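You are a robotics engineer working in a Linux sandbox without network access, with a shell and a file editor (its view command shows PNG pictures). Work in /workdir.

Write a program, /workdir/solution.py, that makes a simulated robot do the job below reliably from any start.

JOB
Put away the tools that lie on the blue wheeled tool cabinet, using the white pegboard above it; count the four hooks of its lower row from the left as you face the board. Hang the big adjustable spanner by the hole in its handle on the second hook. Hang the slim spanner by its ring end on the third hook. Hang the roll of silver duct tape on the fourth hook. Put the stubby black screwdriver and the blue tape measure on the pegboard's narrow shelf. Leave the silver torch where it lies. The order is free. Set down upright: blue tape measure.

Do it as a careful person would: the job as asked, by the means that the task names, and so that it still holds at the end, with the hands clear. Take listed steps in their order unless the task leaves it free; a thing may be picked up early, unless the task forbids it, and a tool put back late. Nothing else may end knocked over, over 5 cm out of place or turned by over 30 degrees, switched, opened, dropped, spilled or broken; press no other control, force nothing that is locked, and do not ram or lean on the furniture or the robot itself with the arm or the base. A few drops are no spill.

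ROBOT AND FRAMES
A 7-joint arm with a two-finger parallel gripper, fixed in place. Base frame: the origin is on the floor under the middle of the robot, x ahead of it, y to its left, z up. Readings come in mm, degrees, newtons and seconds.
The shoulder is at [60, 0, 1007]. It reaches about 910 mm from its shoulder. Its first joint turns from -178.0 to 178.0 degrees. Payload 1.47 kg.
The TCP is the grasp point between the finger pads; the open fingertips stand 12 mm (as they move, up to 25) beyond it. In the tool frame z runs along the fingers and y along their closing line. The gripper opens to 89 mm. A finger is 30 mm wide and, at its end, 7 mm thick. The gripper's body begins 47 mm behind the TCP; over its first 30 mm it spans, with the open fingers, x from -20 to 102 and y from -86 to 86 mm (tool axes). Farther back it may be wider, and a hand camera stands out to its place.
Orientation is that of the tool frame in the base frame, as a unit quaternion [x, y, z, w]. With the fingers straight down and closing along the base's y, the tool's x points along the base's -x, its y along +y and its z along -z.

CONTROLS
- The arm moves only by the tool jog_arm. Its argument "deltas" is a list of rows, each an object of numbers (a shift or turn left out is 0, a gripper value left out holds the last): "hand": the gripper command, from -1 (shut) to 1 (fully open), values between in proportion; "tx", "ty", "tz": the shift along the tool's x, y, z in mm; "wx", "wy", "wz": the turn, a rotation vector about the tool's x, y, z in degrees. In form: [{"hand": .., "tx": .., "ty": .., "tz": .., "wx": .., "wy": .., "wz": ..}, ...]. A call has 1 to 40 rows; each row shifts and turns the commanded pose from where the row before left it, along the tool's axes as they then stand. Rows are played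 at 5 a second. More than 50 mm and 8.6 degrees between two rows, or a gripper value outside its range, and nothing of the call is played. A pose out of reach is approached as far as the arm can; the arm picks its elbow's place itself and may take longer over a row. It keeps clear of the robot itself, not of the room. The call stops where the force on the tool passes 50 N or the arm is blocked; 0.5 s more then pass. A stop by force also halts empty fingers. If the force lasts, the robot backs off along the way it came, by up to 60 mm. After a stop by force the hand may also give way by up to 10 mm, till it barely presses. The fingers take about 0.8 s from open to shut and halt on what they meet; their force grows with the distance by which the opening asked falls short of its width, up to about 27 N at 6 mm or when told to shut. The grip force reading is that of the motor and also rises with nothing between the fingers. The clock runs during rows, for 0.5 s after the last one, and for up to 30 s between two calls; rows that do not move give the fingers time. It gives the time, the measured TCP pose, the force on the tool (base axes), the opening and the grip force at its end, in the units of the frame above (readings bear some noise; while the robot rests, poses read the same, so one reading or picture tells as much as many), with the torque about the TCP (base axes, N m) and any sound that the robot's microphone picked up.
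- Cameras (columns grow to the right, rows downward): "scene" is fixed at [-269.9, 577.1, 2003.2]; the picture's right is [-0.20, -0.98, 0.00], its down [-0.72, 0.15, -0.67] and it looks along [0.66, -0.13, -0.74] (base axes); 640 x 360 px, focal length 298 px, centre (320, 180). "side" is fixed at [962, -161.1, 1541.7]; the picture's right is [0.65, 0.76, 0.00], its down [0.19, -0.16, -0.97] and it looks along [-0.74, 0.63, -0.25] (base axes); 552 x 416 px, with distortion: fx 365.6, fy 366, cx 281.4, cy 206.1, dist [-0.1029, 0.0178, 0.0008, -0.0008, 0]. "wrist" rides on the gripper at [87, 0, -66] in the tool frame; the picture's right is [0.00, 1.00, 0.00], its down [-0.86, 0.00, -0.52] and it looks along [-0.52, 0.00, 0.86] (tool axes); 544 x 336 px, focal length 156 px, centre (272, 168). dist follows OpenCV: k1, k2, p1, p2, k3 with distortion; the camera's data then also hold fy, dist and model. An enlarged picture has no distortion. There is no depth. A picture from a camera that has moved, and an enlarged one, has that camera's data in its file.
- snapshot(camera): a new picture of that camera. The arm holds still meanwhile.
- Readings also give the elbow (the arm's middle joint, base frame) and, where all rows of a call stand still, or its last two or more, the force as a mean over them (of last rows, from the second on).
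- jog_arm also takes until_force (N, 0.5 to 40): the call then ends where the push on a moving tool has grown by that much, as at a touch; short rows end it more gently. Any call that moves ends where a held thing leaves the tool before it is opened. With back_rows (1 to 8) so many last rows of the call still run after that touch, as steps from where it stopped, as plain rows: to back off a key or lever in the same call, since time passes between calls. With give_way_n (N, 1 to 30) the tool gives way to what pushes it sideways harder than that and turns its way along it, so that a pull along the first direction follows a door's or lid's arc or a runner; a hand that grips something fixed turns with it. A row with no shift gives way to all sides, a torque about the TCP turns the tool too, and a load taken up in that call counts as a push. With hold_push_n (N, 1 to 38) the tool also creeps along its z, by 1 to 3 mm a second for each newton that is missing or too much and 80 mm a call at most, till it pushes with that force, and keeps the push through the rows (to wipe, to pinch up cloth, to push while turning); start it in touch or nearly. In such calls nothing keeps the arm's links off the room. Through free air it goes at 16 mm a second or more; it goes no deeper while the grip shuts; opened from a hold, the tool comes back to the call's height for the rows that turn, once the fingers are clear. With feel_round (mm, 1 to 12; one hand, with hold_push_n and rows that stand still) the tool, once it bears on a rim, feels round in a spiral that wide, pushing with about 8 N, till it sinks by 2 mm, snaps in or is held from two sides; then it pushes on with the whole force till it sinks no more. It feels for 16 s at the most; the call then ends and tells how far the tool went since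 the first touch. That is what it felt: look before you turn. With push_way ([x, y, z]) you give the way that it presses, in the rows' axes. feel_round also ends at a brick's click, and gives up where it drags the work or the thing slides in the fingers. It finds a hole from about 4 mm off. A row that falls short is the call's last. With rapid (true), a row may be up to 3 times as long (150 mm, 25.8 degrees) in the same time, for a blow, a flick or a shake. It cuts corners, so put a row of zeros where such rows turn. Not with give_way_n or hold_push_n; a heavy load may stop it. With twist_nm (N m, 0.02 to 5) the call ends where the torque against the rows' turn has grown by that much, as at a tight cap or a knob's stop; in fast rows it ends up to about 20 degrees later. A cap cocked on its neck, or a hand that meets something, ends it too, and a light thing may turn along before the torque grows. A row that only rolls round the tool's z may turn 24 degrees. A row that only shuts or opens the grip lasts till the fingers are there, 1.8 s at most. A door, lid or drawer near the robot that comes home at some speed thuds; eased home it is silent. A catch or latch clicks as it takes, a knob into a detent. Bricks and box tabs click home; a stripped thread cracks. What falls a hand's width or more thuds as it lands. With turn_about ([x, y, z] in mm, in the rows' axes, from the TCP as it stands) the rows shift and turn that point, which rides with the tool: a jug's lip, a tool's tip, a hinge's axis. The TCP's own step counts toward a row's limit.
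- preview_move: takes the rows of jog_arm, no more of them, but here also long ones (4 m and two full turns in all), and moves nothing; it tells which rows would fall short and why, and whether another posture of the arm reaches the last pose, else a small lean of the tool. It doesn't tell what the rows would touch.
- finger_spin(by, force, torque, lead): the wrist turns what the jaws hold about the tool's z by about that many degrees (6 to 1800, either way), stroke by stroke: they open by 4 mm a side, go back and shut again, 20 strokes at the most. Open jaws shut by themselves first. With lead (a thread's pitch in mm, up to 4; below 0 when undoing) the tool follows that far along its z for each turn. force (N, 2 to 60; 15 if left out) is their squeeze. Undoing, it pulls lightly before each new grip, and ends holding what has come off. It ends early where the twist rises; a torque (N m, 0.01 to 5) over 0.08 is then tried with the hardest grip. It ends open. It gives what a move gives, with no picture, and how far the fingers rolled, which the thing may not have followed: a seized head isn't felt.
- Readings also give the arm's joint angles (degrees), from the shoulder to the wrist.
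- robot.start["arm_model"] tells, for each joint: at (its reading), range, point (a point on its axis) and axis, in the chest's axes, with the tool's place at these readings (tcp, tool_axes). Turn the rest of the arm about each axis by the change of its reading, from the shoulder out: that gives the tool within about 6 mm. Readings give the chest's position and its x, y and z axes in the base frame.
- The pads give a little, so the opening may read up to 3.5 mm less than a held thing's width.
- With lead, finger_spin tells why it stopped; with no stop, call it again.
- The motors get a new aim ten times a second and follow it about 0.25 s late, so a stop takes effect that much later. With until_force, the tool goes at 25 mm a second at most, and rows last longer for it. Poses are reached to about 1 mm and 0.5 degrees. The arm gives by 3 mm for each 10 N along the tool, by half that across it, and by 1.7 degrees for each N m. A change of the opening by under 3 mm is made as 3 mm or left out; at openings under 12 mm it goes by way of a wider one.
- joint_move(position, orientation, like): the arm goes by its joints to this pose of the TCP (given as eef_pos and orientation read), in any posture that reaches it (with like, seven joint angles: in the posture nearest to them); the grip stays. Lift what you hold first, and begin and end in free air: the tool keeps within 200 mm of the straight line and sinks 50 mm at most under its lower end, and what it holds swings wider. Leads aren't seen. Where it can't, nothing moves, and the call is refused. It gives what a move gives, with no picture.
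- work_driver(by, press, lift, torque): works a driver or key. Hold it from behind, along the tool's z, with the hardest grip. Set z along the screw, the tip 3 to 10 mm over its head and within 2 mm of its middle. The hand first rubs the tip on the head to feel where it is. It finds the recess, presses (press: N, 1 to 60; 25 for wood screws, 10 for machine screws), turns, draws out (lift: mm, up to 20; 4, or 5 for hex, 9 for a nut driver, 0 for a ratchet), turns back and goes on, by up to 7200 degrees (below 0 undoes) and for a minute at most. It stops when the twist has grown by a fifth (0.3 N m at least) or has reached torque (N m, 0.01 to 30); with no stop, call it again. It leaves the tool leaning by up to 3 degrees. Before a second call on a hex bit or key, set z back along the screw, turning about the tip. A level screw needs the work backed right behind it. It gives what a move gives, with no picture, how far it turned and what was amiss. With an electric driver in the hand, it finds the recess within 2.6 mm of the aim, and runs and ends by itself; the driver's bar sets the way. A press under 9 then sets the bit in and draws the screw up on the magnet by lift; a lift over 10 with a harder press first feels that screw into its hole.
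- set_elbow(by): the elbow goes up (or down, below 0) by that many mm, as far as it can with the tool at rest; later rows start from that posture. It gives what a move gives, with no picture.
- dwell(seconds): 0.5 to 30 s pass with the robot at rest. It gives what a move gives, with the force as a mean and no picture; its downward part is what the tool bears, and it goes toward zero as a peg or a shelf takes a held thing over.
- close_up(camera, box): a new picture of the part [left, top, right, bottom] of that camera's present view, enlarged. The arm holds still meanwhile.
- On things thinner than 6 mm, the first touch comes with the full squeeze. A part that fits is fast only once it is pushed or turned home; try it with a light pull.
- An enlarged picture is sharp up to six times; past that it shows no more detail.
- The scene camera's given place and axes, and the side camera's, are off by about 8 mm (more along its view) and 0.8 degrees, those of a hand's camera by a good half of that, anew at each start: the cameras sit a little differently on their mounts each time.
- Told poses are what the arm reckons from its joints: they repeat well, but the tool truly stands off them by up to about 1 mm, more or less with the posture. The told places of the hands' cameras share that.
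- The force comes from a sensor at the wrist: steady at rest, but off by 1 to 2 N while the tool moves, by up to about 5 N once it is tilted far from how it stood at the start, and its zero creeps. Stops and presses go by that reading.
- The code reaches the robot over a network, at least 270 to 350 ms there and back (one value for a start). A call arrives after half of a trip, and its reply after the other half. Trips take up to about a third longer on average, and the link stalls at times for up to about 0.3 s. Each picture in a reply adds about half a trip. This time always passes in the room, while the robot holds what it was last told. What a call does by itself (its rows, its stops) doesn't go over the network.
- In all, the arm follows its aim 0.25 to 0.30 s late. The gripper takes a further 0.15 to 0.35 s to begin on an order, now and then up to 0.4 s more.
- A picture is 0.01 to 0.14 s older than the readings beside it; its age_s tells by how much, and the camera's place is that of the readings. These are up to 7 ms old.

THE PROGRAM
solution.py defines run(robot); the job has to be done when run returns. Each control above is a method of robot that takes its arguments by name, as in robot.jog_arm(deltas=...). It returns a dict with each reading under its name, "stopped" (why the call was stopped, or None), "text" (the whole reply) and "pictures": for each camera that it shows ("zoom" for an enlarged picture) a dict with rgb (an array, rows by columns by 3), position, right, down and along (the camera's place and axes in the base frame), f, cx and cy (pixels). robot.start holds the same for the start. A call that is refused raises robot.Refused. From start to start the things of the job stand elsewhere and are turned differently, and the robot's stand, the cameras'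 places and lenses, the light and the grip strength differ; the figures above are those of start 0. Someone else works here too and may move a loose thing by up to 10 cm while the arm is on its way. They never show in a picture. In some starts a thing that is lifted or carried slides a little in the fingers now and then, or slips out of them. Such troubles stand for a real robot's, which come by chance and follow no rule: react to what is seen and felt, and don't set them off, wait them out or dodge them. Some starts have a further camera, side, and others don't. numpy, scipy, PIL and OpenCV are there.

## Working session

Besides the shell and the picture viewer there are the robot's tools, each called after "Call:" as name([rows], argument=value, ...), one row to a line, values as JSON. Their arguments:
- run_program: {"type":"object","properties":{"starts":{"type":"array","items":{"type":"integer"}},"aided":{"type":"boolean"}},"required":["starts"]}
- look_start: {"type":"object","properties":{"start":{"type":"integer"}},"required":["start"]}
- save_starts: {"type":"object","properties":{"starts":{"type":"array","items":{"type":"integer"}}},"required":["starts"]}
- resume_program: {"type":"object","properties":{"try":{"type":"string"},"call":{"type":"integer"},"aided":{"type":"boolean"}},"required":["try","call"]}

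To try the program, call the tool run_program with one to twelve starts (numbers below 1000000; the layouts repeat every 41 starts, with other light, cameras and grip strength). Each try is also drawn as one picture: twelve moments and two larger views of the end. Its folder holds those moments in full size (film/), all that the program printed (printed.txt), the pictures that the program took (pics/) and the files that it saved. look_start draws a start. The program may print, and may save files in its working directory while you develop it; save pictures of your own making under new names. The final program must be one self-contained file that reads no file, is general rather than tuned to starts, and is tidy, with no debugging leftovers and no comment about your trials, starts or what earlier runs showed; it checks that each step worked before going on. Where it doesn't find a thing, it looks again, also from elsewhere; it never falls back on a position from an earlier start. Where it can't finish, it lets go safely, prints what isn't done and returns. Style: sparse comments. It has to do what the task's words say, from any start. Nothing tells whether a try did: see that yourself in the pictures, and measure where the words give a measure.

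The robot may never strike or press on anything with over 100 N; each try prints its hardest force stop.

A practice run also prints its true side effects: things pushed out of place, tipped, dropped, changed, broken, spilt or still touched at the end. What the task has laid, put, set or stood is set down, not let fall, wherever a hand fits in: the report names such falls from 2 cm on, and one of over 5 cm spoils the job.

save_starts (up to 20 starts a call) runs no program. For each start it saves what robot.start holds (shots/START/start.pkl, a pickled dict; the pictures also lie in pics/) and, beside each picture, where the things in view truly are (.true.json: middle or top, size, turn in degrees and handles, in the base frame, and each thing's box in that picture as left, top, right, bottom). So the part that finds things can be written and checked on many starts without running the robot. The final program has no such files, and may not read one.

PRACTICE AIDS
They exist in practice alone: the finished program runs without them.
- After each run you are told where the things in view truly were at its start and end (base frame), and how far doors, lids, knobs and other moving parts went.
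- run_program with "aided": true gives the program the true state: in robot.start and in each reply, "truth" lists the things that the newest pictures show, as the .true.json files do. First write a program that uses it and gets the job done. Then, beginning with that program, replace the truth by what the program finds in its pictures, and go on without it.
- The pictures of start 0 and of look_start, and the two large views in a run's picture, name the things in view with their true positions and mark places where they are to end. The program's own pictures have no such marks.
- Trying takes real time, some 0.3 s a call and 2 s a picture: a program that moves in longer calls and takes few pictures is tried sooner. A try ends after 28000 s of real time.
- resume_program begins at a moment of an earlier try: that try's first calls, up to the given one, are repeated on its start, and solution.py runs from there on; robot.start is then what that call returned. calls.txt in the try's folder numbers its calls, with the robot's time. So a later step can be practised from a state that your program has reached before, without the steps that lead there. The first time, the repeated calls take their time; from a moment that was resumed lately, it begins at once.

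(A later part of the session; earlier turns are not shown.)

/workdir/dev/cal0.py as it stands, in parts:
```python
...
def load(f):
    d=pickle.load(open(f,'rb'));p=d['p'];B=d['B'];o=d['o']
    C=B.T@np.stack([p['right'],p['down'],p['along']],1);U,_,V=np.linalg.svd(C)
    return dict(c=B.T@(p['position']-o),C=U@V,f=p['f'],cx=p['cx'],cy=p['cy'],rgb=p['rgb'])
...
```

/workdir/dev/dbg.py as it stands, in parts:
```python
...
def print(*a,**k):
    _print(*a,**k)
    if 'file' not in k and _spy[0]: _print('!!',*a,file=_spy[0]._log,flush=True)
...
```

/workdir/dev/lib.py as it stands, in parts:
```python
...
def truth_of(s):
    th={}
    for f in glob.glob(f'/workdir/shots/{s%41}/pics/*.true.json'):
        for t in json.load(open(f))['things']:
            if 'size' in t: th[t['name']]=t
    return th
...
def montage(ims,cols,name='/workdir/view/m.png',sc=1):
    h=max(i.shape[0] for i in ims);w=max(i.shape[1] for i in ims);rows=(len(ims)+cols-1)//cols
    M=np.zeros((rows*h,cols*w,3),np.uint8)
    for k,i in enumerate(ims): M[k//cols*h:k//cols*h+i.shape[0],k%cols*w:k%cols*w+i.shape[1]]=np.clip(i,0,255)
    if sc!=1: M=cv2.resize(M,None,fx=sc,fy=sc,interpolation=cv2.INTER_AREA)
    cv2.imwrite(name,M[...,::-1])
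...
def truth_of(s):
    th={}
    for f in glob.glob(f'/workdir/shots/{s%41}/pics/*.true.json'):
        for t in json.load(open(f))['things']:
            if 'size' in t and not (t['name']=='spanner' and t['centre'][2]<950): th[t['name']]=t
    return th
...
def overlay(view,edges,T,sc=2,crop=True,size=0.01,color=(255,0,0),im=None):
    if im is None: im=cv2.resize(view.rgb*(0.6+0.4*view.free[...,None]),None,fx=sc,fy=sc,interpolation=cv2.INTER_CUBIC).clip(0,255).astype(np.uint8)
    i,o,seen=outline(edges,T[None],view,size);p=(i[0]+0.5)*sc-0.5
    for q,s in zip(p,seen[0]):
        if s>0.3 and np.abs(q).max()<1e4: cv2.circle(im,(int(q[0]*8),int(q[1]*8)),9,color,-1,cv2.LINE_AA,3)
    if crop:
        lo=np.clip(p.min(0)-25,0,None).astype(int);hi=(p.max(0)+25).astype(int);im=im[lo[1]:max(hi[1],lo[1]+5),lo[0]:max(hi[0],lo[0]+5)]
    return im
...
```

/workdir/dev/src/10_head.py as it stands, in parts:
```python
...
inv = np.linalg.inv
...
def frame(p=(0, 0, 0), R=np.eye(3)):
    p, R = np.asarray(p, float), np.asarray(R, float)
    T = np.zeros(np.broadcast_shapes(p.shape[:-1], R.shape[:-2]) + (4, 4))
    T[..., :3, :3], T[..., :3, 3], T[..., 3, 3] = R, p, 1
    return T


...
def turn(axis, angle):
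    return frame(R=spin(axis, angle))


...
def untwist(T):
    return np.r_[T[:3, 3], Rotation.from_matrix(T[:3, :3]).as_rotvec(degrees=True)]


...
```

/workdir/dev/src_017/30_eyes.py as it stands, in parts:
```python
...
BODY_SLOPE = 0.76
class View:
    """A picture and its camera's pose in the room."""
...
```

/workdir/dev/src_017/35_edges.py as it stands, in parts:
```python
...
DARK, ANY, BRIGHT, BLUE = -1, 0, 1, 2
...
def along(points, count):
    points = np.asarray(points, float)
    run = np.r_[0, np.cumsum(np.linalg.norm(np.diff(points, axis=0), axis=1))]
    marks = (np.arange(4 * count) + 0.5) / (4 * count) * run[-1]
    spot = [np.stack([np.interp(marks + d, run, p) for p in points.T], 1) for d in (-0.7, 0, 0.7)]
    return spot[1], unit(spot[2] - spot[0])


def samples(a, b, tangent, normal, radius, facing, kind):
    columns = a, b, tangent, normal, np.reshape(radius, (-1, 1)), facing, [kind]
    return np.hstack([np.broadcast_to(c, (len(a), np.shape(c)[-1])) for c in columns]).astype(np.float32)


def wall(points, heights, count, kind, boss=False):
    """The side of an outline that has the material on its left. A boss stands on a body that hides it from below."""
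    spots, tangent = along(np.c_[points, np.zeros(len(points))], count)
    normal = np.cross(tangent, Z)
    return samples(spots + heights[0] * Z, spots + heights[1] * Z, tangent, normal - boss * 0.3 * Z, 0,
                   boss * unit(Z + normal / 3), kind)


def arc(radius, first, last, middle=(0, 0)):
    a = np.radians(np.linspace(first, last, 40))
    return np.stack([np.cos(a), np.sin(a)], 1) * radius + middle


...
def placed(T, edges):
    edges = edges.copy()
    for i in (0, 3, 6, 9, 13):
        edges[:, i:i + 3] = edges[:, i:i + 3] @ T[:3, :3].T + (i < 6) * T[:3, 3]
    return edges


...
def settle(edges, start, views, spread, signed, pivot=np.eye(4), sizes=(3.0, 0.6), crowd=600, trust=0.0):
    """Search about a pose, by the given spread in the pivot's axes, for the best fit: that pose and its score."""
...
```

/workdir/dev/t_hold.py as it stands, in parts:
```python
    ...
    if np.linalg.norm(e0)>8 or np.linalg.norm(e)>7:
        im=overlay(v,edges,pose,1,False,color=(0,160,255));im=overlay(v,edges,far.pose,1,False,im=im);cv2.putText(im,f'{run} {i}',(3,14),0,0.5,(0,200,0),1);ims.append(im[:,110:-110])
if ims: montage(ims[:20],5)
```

View /workdir/view/m.png

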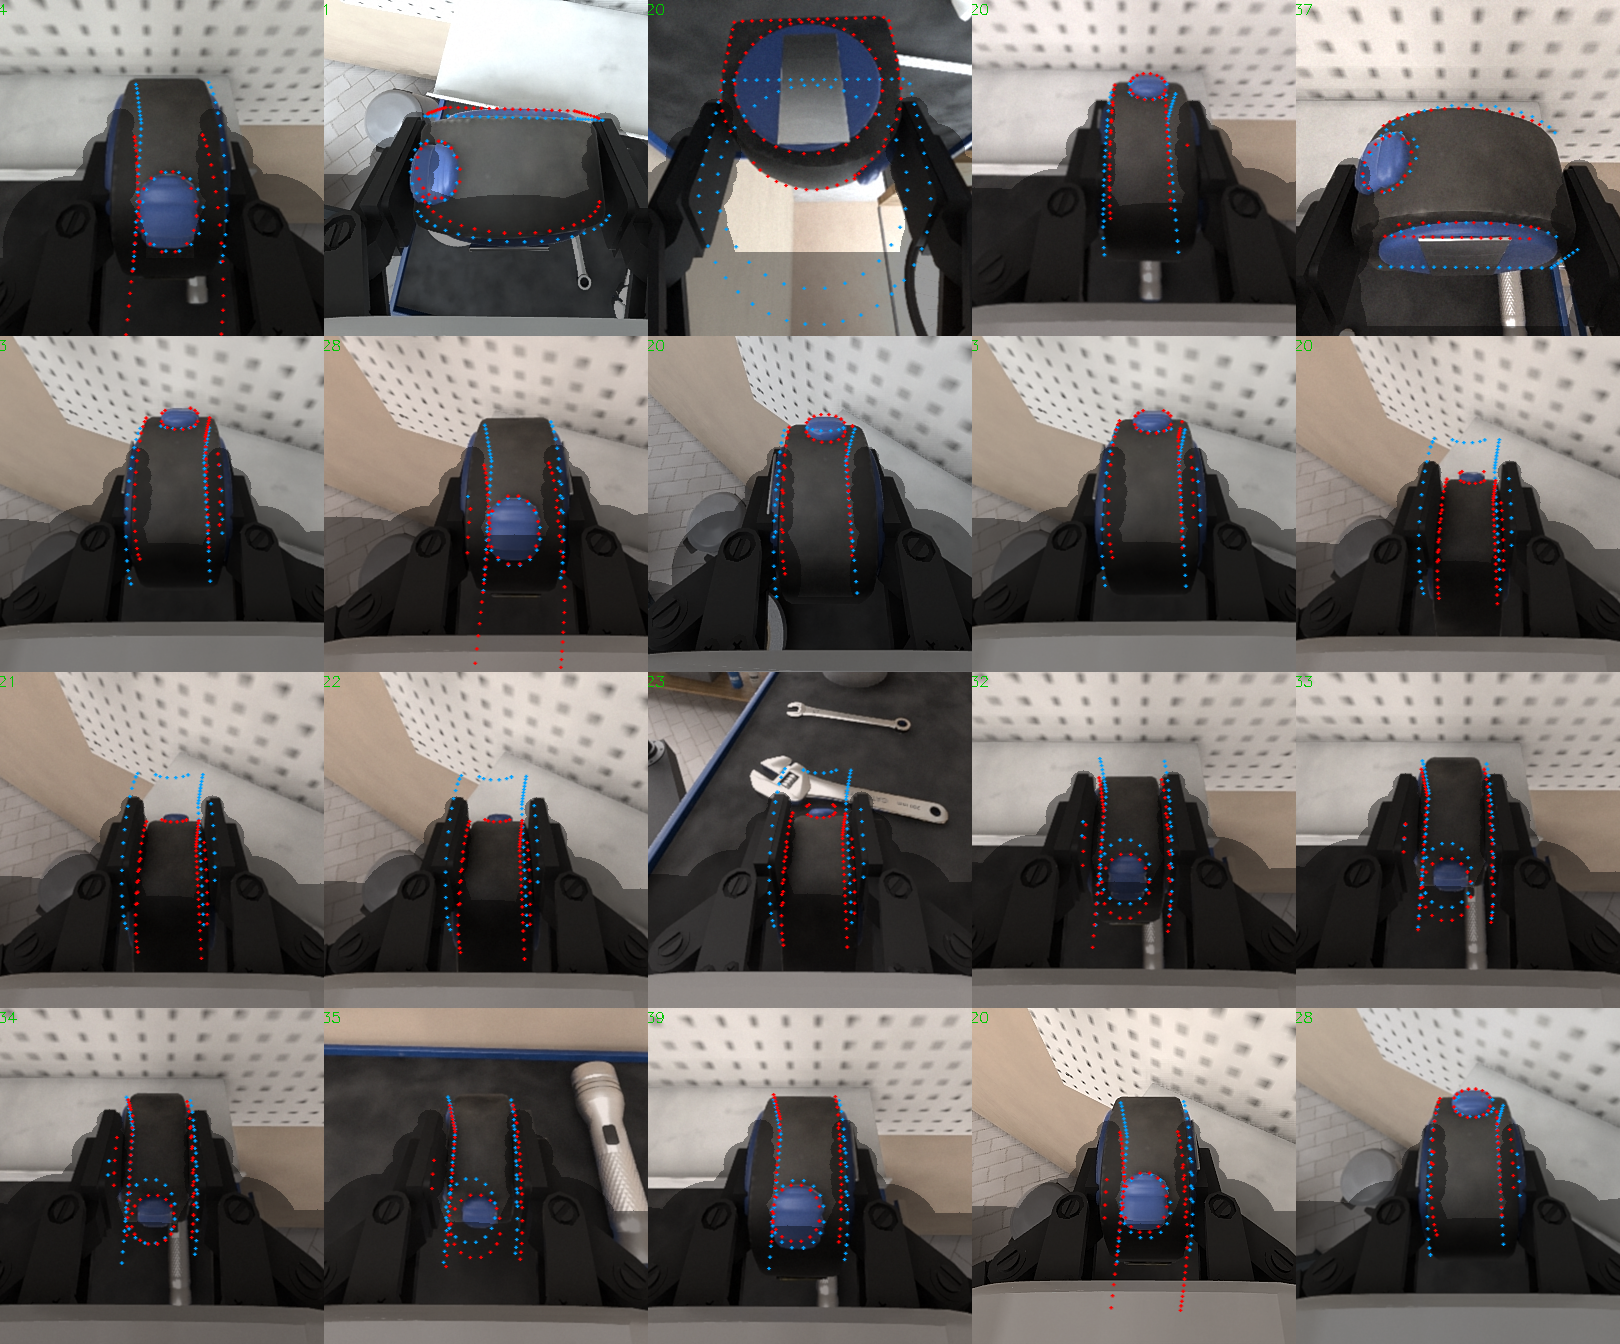

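```bash
cd /workdir/dev; python - <<'E'
exec(open('/workdir/dev/lib.py').read())
th=truth_of(0)
for k in ('tape measure','stubby screwdriver','duct tape'): print(th[k])
E
cat > t_hold_fn.py <<'E'
def across(x,z,radius,side,facing,count=3):
    spots,_=along([(x,-11,z),(x,11,z)],count)
    return samples(spots,spots,Y,side*X,radius,facing*X,ANY)
def fn(edges,pose,v,tool):
    if name=='tape measure':
        edges=np.vstack([edges,across(-0.8,-0.8,34.5,1,-1),across(-0.8,-0.8,34.5,-1,1),across(35,-31,1.5,1,1),across(-33.5,-31,1.5,-1,-1)])
    global EDGES;EDGES=edges
    near=settle(edges,pose,[v],np.minimum((7,0.6,7,0.7,10,0.7),0.5),False,tool,(1.5,0.6),100,0.01)
    down=-tool[:3,:3].T@Z*(1,0,1);down=tool[:3,:3]@down
    fars=[settle(edges,frame(down*d)@pose,[v],(5,0.6,5,0.7,10,0.7),False,frame(down*d)@tool,crowd=800,trust=0.015) for d in (0,15,30)]
    return near,max(fars,key=lambda s:s.score)
E
sed -i 's/im=overlay(v,edges,pose,1,False,color=(0,160,255));im=overlay(v,edges,far.pose/im=overlay(v,EDGES,pose,1,False,color=(0,160,255));im=overlay(v,EDGES,far.pose/' t_hold.py
python t_hold.py "tape measure" | grep -v "w 7"
```

```text
{'name': 'tape measure', 'centre': [446.0, 604.0, 993.0], 'size': [72.0, 32.0, 67.0], 'yaw': -128.0, 'tilt': 1, 'foot_top_z': [960.0, 1027.0], 'box': [267, 215, 286, 234]}
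{'name': 'stubby screwdriver', 'centre': [371.0, 304.0, 976.0], 'size': [95.0, 36.0, 33.0], 'yaw': -66.0, 'tilt': 0, 'foot_top_z': [960.0, 993.0], 'handles': [[360.0, 328.0, 976.0]], 'box': [342, 225, 362, 238]}
{'name': 'duct tape', 'centre': [73.0, 610.0, 984.0], 'size': [115.0, 115.0, 48.0], 'yaw': 47.0, 'tilt': 0, 'foot_top_z': [960.0, 1008.0], 'box': [267, 300, 304, 342]}
016_start1   34 w 31.9 true slide [ 0.  1. -0.] tilt 1 | near 0.44 far 0.46 sight 0.20 err [ 1. -0. -0.] ang 3   0.9
017_start11  20 w 66.6 true slide [  0.   0. -32.] tilt 1 | near 0.11 far 0.76 sight 0.46 err [ 2. -1.  1.] ang 4 BIG  1.0
017_start11  21 w 66.6 true slide [ 2. -1.  1.] tilt 3 | near 0.76 far 0.77 sight 0.46 err [ 3. -1.  1.] ang 0   1.2
017_start13  20 w 32.0 true slide [-1.  0. -0.] tilt 0 | near 0.34 far 0.34 sight 0.19 err [-2.  0.  1.] ang 2   1.1
017_start6   23 w 32.0 true slide [ 0.  1. -1.] tilt 0 | near 0.37 far 0.41 sight 0.17 err [ 2. -5.  6.] ang 5  WRONG 1.1
019_start12  28 w 31.9 true slide [-0.  2.  0.] tilt 0 | near 0.45 far 0.47 sight 0.21 err [ 1. -0.  1.] ang 2   1.1
019_start15  20 w 31.9 true slide [-0. -0. -4.] tilt 4 | near 0.14 far 0.37 sight 0.17 err [-3.  2. -4.] ang 2   0.9
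019_start16  35 w 31.9 true slide [ 0.  1. -2.] tilt 3 | near 0.39 far 0.45 sight 0.14 err [ 0.  1. -2.] ang 4   0.9
019_start6   23 w 32.0 true slide [-1.  0. -1.] tilt 0 | near 0.36 far 0.39 sight 0.17 err [-1. -0. -2.] ang 4   0.9
019_start9   26 w 31.9 true slide [ 0. -1. -0.] tilt 0 | near 0.41 far 0.42 sight 0.16 err [-1.  0. -4.] ang 2   0.9
020_start0   56 w 32.1 true slide [-0.  1.  0.] tilt 1 | near 0.40 far 0.41 sight 0.17 err [ 0.  1. -2.] ang 0   0.9
020_start16  20 w 31.9 true slide [-0.  2. -0.] tilt 0 | near 0.33 far 0.44 sight 0.14 err [-0. -4.  4.] ang 7   0.9
020_start17  20 w 32.0 true slide [  5.  -7. -38.] tilt 26 | near 0.03 far 0.43 sight 0.17 err [ 2. -3. -6.] ang 4 BIG WRONG 0.9
020_start17  21 w 32.0 true slide [  7. -12. -33.] tilt 41 | near 0.03 far 0.39 sight 0.16 err [ 4. -6.  2.] ang 7 BIG WRONG 0.9
020_start17  22 w 32.0 true slide [  7. -11. -32.] tilt 41 | near 0.04 far 0.40 sight 0.14 err [ 2. -1. -9.] ang 7 BIG WRONG 0.9
020_start17  23 w 32.0 true slide [ 12.   2. -34.] tilt 37 | near 0.18 far 0.42 sight 0.18 err [ 7.  1. -1.] ang 2 BIG WRONG 0.9
020_start17  32 w 32.0 true slide [  0.   3. -27.] tilt 1 | near 0.21 far 0.54 sight 0.18 err [  1.  10. -23.] ang 6 BIG WRONG 0.9
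020_start17  33 w 32.0 true slide [  0.  16. -27.] tilt 28 | near 0.46 far 0.49 sight 0.18 err [  1.  18. -30.] ang 5 BIG WRONG 0.9
020_start17  34 w 32.0 true slide [ -0.  16. -26.] tilt 28 | near 0.48 far 0.48 sight 0.20 err [  0.  17. -29.] ang 2 BIG WRONG 0.9
020_start17  35 w 32.0 true slide [  2.  16. -27.] tilt 27 | near 0.40 far 0.43 sight 0.20 err [  2.  20. -27.] ang 1 BIG WRONG 0.9
020_start17  39 w 32.0 true slide [ 0. -2.  0.] tilt 0 | near 0.43 far 0.44 sight 0.23 err [ 1. -5.  6.] ang 5  WRONG 0.9
020_start19  20 w 31.9 true slide [-1.  2. -1.] tilt 0 | near 0.46 far 0.47 sight 0.24 err [ 2. -3.  5.] ang 6   0.9
020_start20  28 w 31.8 true slide [-1.  0.  0.] tilt 0 | near 0.31 far 0.39 sight 0.14 err [ 0. -3.  0.] ang 7   0.9
020_start21  20 w 31.9 true slide [ -3.   1. -14.] tilt 10 | near 0.25 far 0.51 sight 0.17 err [ -7.   6. -16.] ang 1 BIG WRONG 0.9
020_start21  21 w 31.9 true slide [ -3.   1. -15.] tilt 12 | near 0.29 far 0.52 sight 0.15 err [ -7.   6. -15.] ang 2 BIG WRONG 0.9
020_start21  22 w 31.9 true slide [ -3.   2. -17.] tilt 12 | near 0.31 far 0.53 sight 0.15 err [ -7.   7. -17.] ang 3 BIG WRONG 0.9
020_start21  23 w 31.9 true slide [ -1.   2. -16.] tilt 12 | near 0.21 far 0.47 sight 0.14 err [ -1.  10. -13.] ang 1 BIG WRONG 0.9
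020_start21  35 w 31.9 true slide [-2.  0.  1.] tilt 0 | near 0.41 far 0.45 sight 0.19 err [-1.  0. -3.] ang 1   0.8
020_start22  28 w 32.0 true slide [-2. -1. -1.] tilt 0 | near 0.38 far 0.39 sight 0.16 err [-2. -0. -4.] ang 2   0.8
020_start24  21 w 32.0 true slide [-2. -0. -0.] tilt 1 | near 0.48 far 0.53 sight 0.15 err [-1. -3.  1.] ang 3   0.8
020_start25  30 w 32.0 true slide [-1. -0.  1.] tilt 0 | near 0.47 far 0.48 sight 0.23 err [-1. -1.  0.] ang 2   0.8
020_start26  28 w 31.9 true slide [ -0.  -1. -10.] tilt 1 | near 0.31 far 0.52 sight 0.24 err [-2.  2. -8.] ang 8 BIG WRONG 0.9
020_start26  31 w 31.9 true slide [ 0.  1. -0.] tilt 0 | near 0.46 far 0.47 sight 0.24 err [ 0. -1. -1.] ang 3   0.8
```

View /workdir/view/m.png

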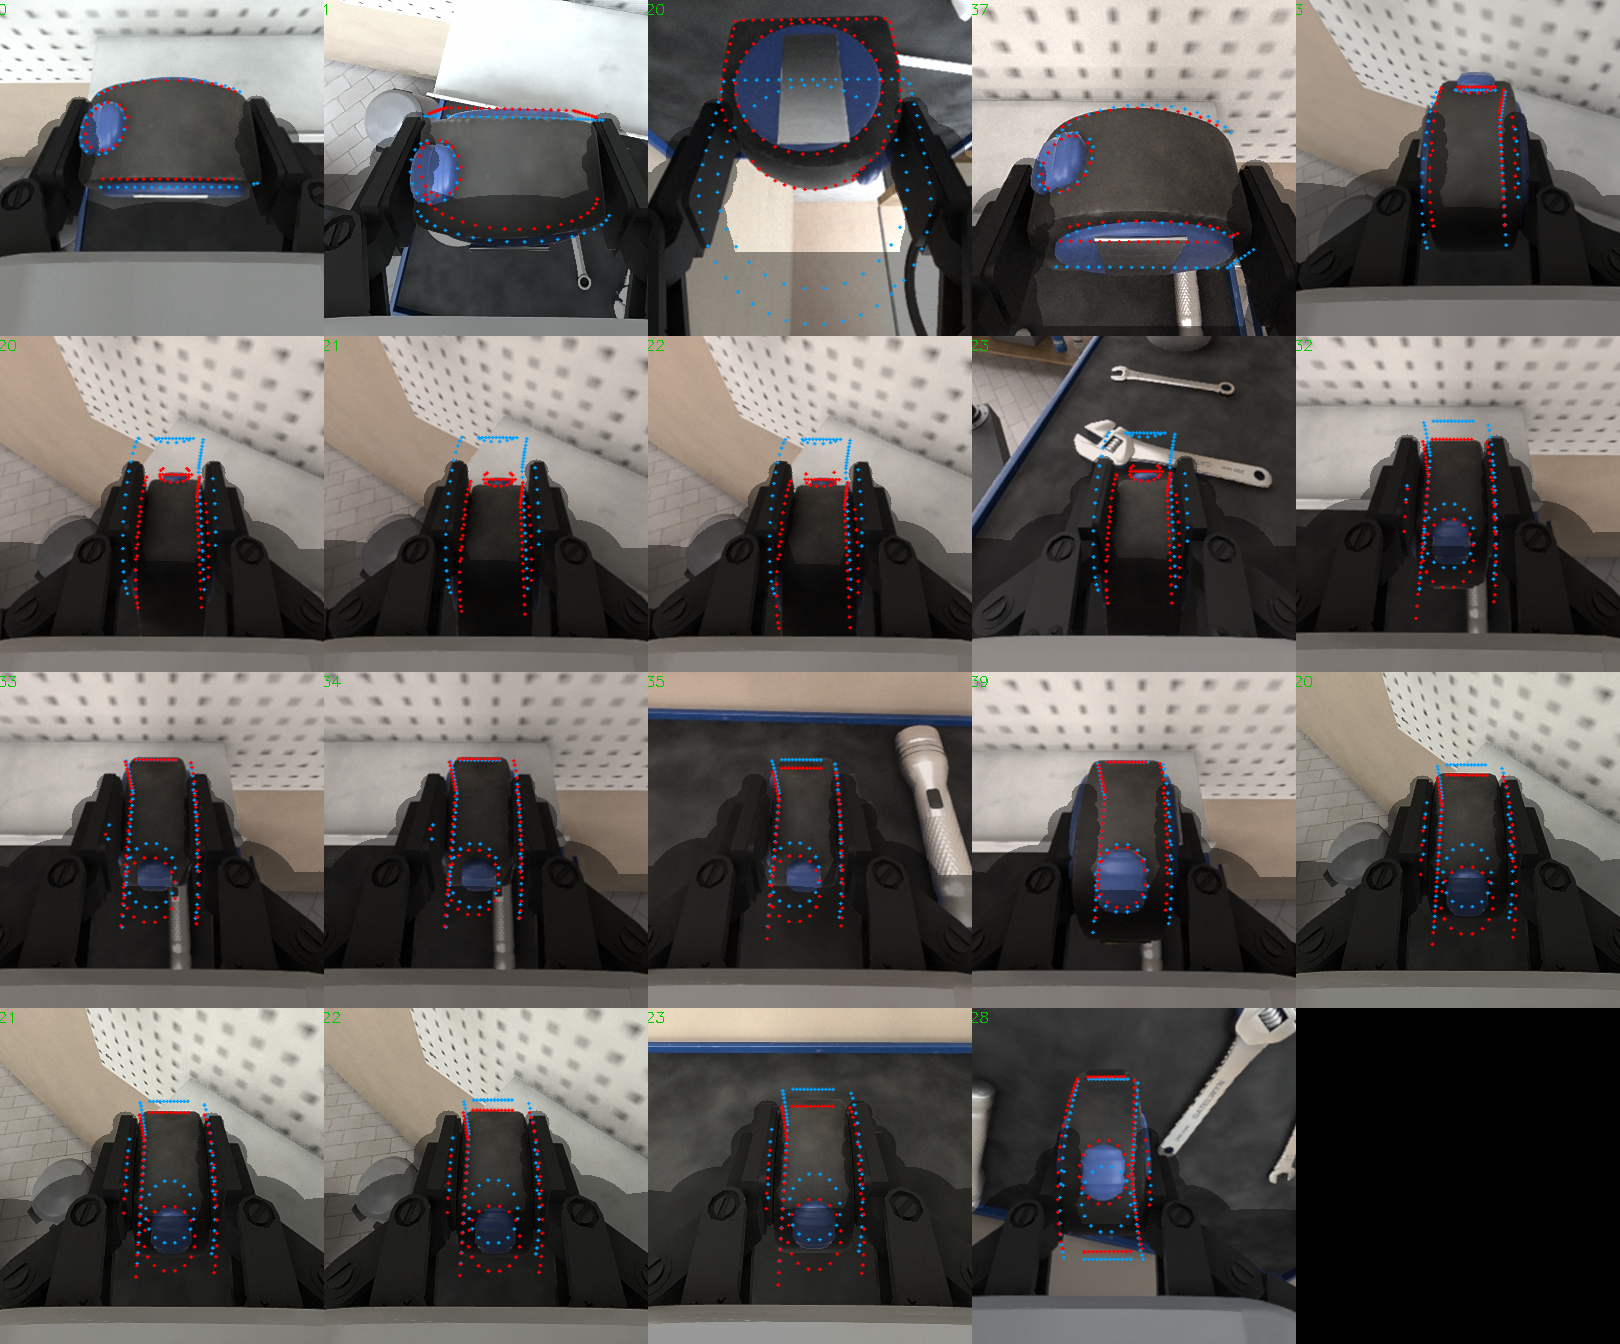

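```bash
cd /workdir/dev; cat > t_tmp.py <<'E'
exec(open('/workdir/dev/lib.py').read())
name='tape measure';D=pickle.load(open('/tmp/hold_tape.pkl','rb'))
exec(open('/workdir/dev/t_hold_fn.py').read())
ims=[]
for run,i,d,pose,edges,c,tilt in D:
    if (run,i) not in [('020_start17',32),('020_start17',33),('020_start21',20),('020_start26',28),('020_start17',39),('020_start0',56),('020_start17',20),('017_start6',23)]: continue
    v=View.__new__(View);v.__dict__.update(d)
    edges=np.vstack([edges,across(-0.8,-0.8,34.5,1,-1),across(-0.8,-0.8,34.5,-1,1),across(35,-31,1.5,1,1),across(-33.5,-31,1.5,-1,-1)])
    T=frame(c,pose[:3,:3]);s=settle(edges,T,[v],(0.7,0.7,0.7,0.5,14,0.5),False,T,trust=0.01)
    print(run,i,round(s.score,2),untwist(inv(T)@s.pose).round(1),tilt)
    im=overlay(v,edges,s.pose,2,False)[100:,300:-300];ims.append(im)
montage(ims,4)
E
python t_tmp.py
```

```text
017_start6 23 0.41 [ 0.6 -0.3  0.5  0.  -2.7 -0.1] 0
020_start0 56 0.4 [-0.1 -0.4  0.3 -0.4  1.6 -0. ] 1
020_start17 20 0.46 [ 1.5 -0.1  0.9 -0.2 17.1 -0.1] 26
020_start17 32 0.44 [-0.3  0.   0.2  0.   0.6  0.1] 1
020_start17 33 0.37 [ 0.  -0.  -0.   0.1 23.6  0. ] 28
020_start17 39 0.44 [-0.5 -0.7  0.5 -0.5  1.2 -0.1] 0
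020_start21 20 0.44 [ 0.2  0.1  0.1 -0.2 10.7  0.2] 10
020_start26 28 0.47 [ 0.6  1.3  0.4 -0.3  0.7  0.7] 1
```

View /workdir/view/m.png

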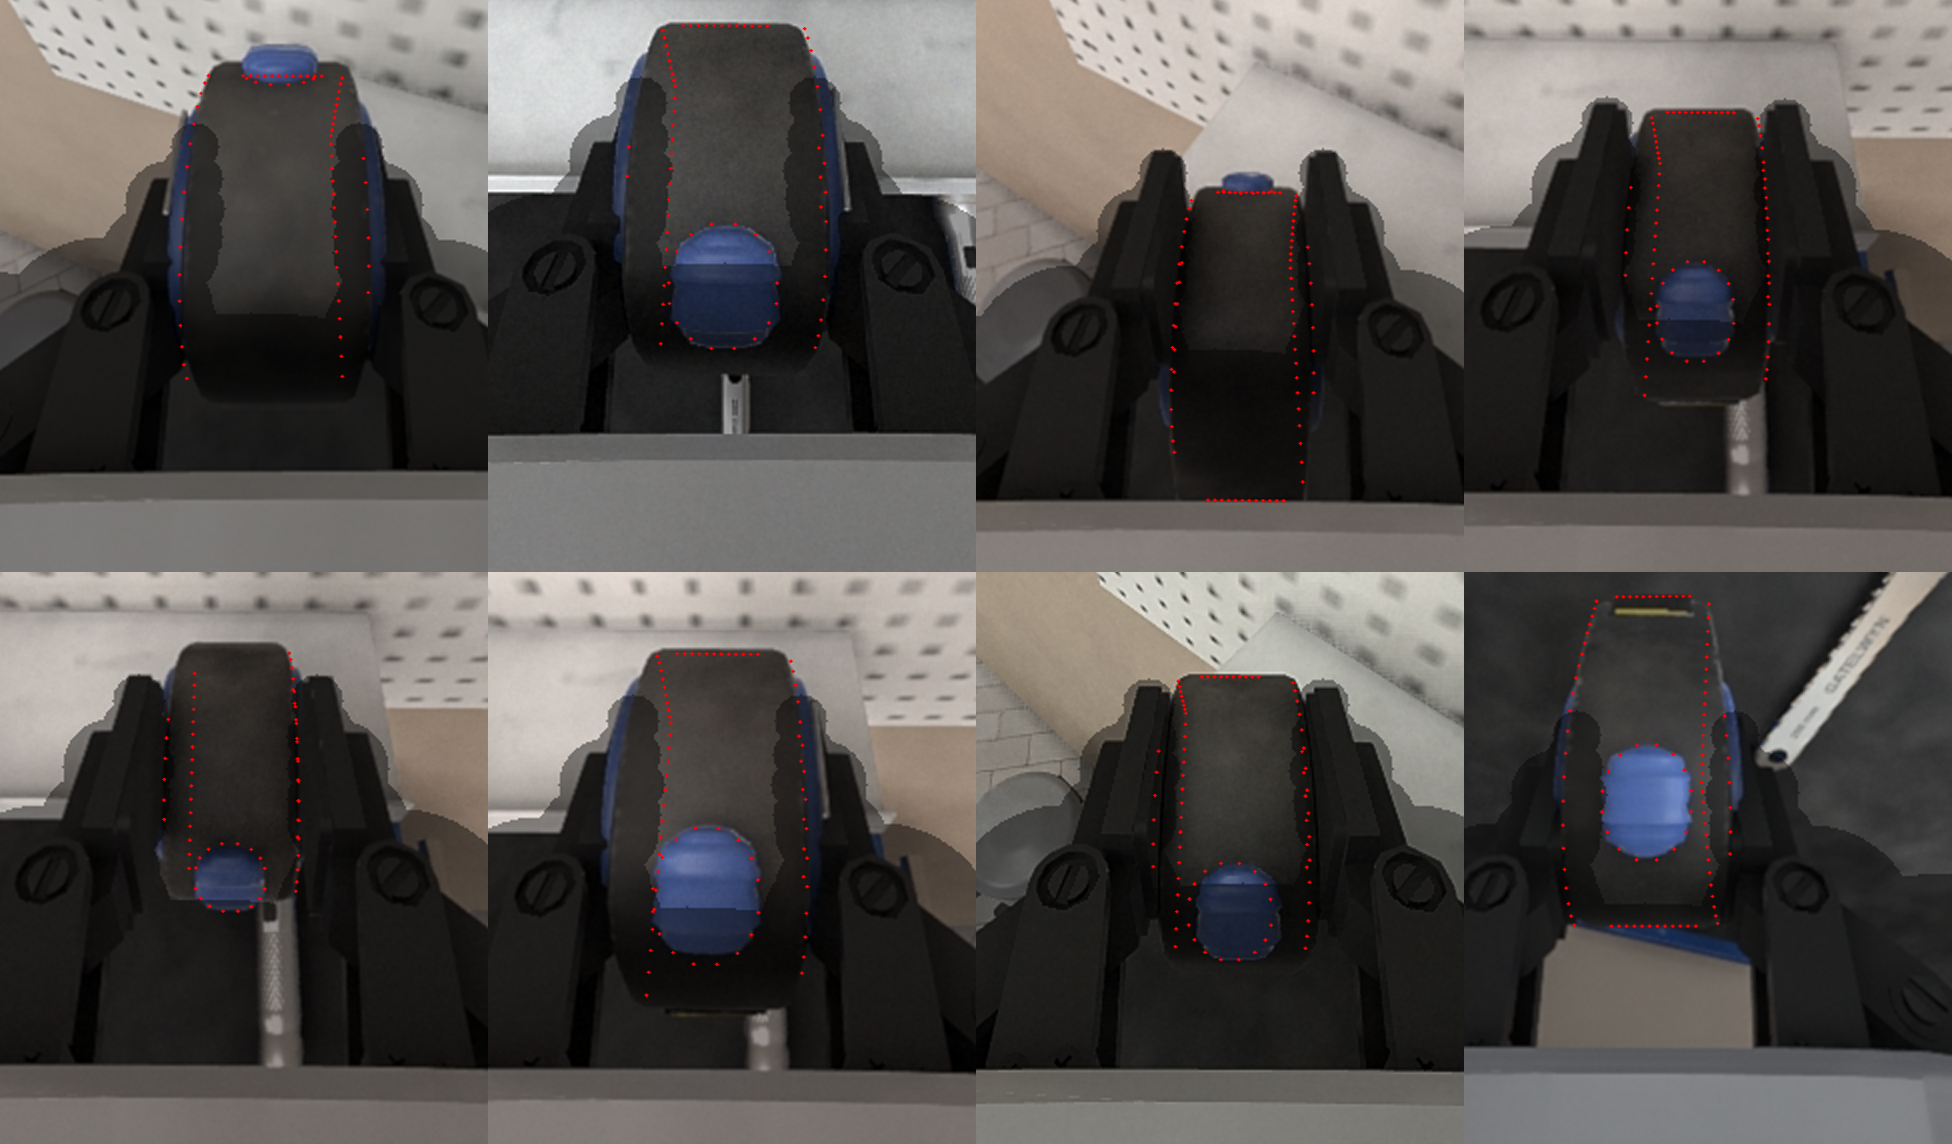

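```bash
cd /workdir/dev; cat > t_hold_fn.py <<'E'
def across(x,z,radius,side,facing,count=2):
    spots,_=along([(x,-11,z),(x,11,z)],count)
    return samples(spots,spots,Y,side*X,radius,facing*X,ANY)
def biased(e,v):
    e=e.copy();e[:,9:12]+=v;return e
def tm_edges():
    body=placed(turn(0, 90), wall([(36, -32), (35, -12), *arc(34.8, 0, 180, (-0.8, -0.3)), (-34.5, -32), (36, -32)],(-15, 15), 10, ANY))
    return np.vstack([biased(body,0.15*Y),biased(body,-0.15*Y),across(-0.8,-0.3,34.8,1,-1),across(-0.8,-0.3,34.8,-1,1),across(35,-31,1.5,1,1),across(-33.5,-31,1.5,-1,-1)]
        + [placed(frame((-1.5, 0, 0)) @ turn(0, a), wall(arc(27.5, 0, 360), (16, 19), 9, BLUE, True)) for a in (90, -90)]
        + [placed(frame((-1.5, 0, 0)) @ turn(1, 40.5), wall(arc(1, 0, 360) * (10, 8), (35, 37.5), 4, BLUE, True))])
def fn(edges,pose,v,tool):
    if name=='tape measure':
        edges=tm_edges()
    if os.environ.get('NOMASK'):
        v.free=np.ones_like(v.free);v.free[max(int(v.centre[1]+BODY_SLOPE*v.f),0):]=0;v.blurred={}
    global EDGES;EDGES=edges
    near=settle(edges,pose,[v],np.minimum((7,0.6,7,0.7,10,0.7),0.5),False,tool,(1.5,0.6),100,0.01)
    down=-tool[:3,:3].T@Z*(1,0,1);down=tool[:3,:3]@down
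    fars=[settle(edges,frame(down*d)@pose,[v],(5,0.6,5,0.7,10,0.7),False,frame(down*d)@tool,(2,0.6),crowd=800,trust=0.015) for d in (0,15,30)]
    return near,max(fars,key=lambda s:s.score)
E
NOMASK=1 python t_hold.py "tape measure"
```

```text
016_start1   30 w 71.9 true slide [-4. -1.  1.] tilt 1 | near 0.45 far 0.58 sight 0.40 err [-1. -0.  2.] ang 19   1.1
016_start1   31 w 71.9 true slide [-1. -1. -0.] tilt 6 | near 0.50 far 0.57 sight 0.40 err [-1. -1.  2.] ang 12   1.0
016_start1   34 w 31.9 true slide [ 0.  1. -0.] tilt 1 | near 0.48 far 0.49 sight 0.40 err [ 0.  1. -2.] ang 1   1.0
016_start3   20 w 72.0 true slide [-0. -1.  1.] tilt 0 | near 0.59 far 0.61 sight 0.38 err [-0.  1.  1.] ang 4   1.0
016_start4   28 w 72.2 true slide [-1. -0.  2.] tilt 1 | near 0.70 far 0.74 sight 0.40 err [-1. -1.  3.] ang 2   1.0
016_start5   20 w 72.0 true slide [-1. -0. -2.] tilt 1 | near 0.34 far 0.57 sight 0.42 err [ 1. -4.  1.] ang 8   1.0
016_start5   21 w 72.0 true slide [ 0. -5. -3.] tilt 8 | near 0.57 far 0.57 sight 0.42 err [-0. -5. -4.] ang 1   1.0
017_start11  20 w 66.6 true slide [  0.   0. -32.] tilt 1 | near 0.29 far 0.71 sight 0.61 err [ 2. -1.  1.] ang 5 BIG  1.0
017_start11  21 w 66.6 true slide [ 2. -1.  1.] tilt 3 | near 0.70 far 0.70 sight 0.61 err [ 3. -1.  1.] ang 2   1.0
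017_start11  24 w 72.0 true slide [ 0. -1. -1.] tilt 2 | near 0.40 far 0.47 sight 0.31 err [ 1. -3. -2.] ang 5   1.0
017_start13  20 w 32.0 true slide [-1.  0. -0.] tilt 0 | near 0.28 far 0.37 sight 0.36 err [-1. -8.  5.] ang 11  WRONG 1.0
017_start23  37 w 72.0 true slide [-1.  0.  1.] tilt 0 | near 0.60 far 0.54 sight 0.44 err [-0.  1.  4.] ang 4   1.0
017_start6   23 w 32.0 true slide [ 0.  1. -1.] tilt 0 | near 0.39 far 0.40 sight 0.38 err [ 1. -0. -1.] ang 3   1.0
017_start7   20 w 72.0 true slide [ 1.  1. -0.] tilt 1 | near 0.59 far 0.74 sight 0.39 err [ 1. -3.  4.] ang 6   1.0
017_start8   20 w 72.0 true slide [ 1. -1. -1.] tilt 0 | near 0.60 far 0.65 sight 0.54 err [ 1. -1.  1.] ang 1   1.0
019_start12  28 w 31.9 true slide [-0.  2.  0.] tilt 0 | near 0.45 far 0.45 sight 0.43 err [-0.  2. -1.] ang 0   1.0
019_start14  23 w 71.9 true slide [ 1. -1.  0.] tilt 0 | near 0.68 far 0.66 sight 0.48 err [1. 0. 3.] ang 2   1.0
019_start15  20 w 31.9 true slide [-0. -0. -4.] tilt 4 | near 0.24 far 0.38 sight 0.36 err [ 1. -1.  5.] ang 1   1.0
019_start16  35 w 31.9 true slide [ 0.  1. -2.] tilt 3 | near 0.39 far 0.46 sight 0.36 err [ 1. -1.  2.] ang 4   1.0
019_start6   23 w 32.0 true slide [-1.  0. -1.] tilt 0 | near 0.33 far 0.41 sight 0.36 err [-1.  3. -5.] ang 1   1.0
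019_start9   26 w 31.9 true slide [ 0. -1. -0.] tilt 0 | near 0.43 far 0.45 sight 0.41 err [-0. -1. -2.] ang 2   1.0
020_start0   56 w 32.1 true slide [-0.  1.  0.] tilt 1 | near 0.45 far 0.46 sight 0.41 err [-0.  1. -1.] ang 1   1.0
020_start10  26 w 72.0 true slide [-1. -1.  0.] tilt 0 | near 0.76 far 0.75 sight 0.41 err [-1. -1.  1.] ang 0   1.0
020_start16  20 w 31.9 true slide [-0.  2. -0.] tilt 0 | near 0.37 far 0.45 sight 0.36 err [ 0. -1. -1.] ang 5   1.0
020_start17  20 w 32.0 true slide [  5.  -7. -38.] tilt 26 | near 0.22 far 0.45 sight 0.37 err [ 2. -3. -5.] ang 3 BIG  1.0
020_start17  21 w 32.0 true slide [  7. -12. -33.] tilt 41 | near 0.23 far 0.42 sight 0.35 err [ 3. -5. -1.] ang 7 BIG  1.0
020_start17  22 w 32.0 true slide [  7. -11. -32.] tilt 41 | near 0.26 far 0.41 sight 0.36 err [ 4. -5.  1.] ang 9 BIG  1.0
020_start17  23 w 32.0 true slide [ 12.   2. -34.] tilt 37 | near 0.31 far 0.43 sight 0.37 err [  8.   1. -29.] ang 12 BIG WRONG 1.0
020_start17  32 w 32.0 true slide [  0.   3. -27.] tilt 1 | near 0.26 far 0.51 sight 0.44 err [ 0.  0. -1.] ang 0 BIG  1.0
020_start17  33 w 32.0 true slide [  0.  16. -27.] tilt 28 | near 0.35 far 0.41 sight 0.44 err [  1.  12. -21.] ang 2 BIG WRONG 1.0
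020_start17  34 w 32.0 true slide [ -0.  16. -26.] tilt 28 | near 0.36 far 0.40 sight 0.44 err [  0.  11. -21.] ang 0 BIG WRONG 1.0
020_start17  35 w 32.0 true slide [  2.  16. -27.] tilt 27 | near 0.30 far 0.33 sight 0.42 err [  2.  15. -17.] ang 4 BIG WRONG 1.0
020_start17  39 w 32.0 true slide [ 0. -2.  0.] tilt 0 | near 0.47 far 0.50 sight 0.42 err [ 0.  0. -2.] ang 1   0.9
020_start19  20 w 31.9 true slide [-1.  2. -1.] tilt 0 | near 0.47 far 0.49 sight 0.43 err [-0.  1. -2.] ang 1   0.9
020_start20  28 w 31.8 true slide [-1.  0.  0.] tilt 0 | near 0.34 far 0.39 sight 0.34 err [-0. -1. -2.] ang 5   0.9
020_start21  20 w 31.9 true slide [ -3.   1. -14.] tilt 10 | near 0.32 far 0.53 sight 0.39 err [-5.  4. -9.] ang 4 BIG WRONG 0.9
020_start21  21 w 31.9 true slide [ -3.   1. -15.] tilt 12 | near 0.29 far 0.53 sight 0.39 err [-3.  1. -4.] ang 8 BIG  0.9
020_start21  22 w 31.9 true slide [ -3.   2. -17.] tilt 12 | near 0.30 far 0.54 sight 0.39 err [-3.  1. -4.] ang 9 BIG  0.9
020_start21  23 w 31.9 true slide [ -1.   2. -16.] tilt 12 | near 0.32 far 0.48 sight 0.35 err [ -1.  -1. -11.] ang 17 BIG WRONG 0.9
020_start21  35 w 31.9 true slide [-2.  0.  1.] tilt 0 | near 0.43 far 0.46 sight 0.43 err [-1. -1. -1.] ang 1   0.9
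020_start22  28 w 32.0 true slide [-2. -1. -1.] tilt 0 | near 0.44 far 0.45 sight 0.38 err [-2. -3. -1.] ang 2   0.9
020_start24  21 w 32.0 true slide [-2. -0. -0.] tilt 1 | near 0.41 far 0.44 sight 0.44 err [-1. -1. -0.] ang 2   0.9
020_start25  30 w 32.0 true slide [-1. -0.  1.] tilt 0 | near 0.48 far 0.50 sight 0.43 err [-1.  0. -1.] ang 0   0.9
020_start26  28 w 31.9 true slide [ -0.  -1. -10.] tilt 1 | near 0.24 far 0.47 sight 0.53 err [-3.  4. -6.] ang 4 BIG WRONG 0.9
020_start26  31 w 31.9 true slide [ 0.  1. -0.] tilt 0 | near 0.48 far 0.48 sight 0.43 err [ 0.  1. -2.] ang 1   0.9
020_start27  20 w 73.7 true slide [-1.  0. -0.] tilt 0 | near 0.59 far 0.60 sight 0.58 err [-3.  1.  2.] ang 5   0.9
020_start27  23 w 71.9 true slide [-0. -1.  0.] tilt 1 | near 0.71 far 0.73 sight 0.40 err [-1. -0.  1.] ang 1   0.9
```

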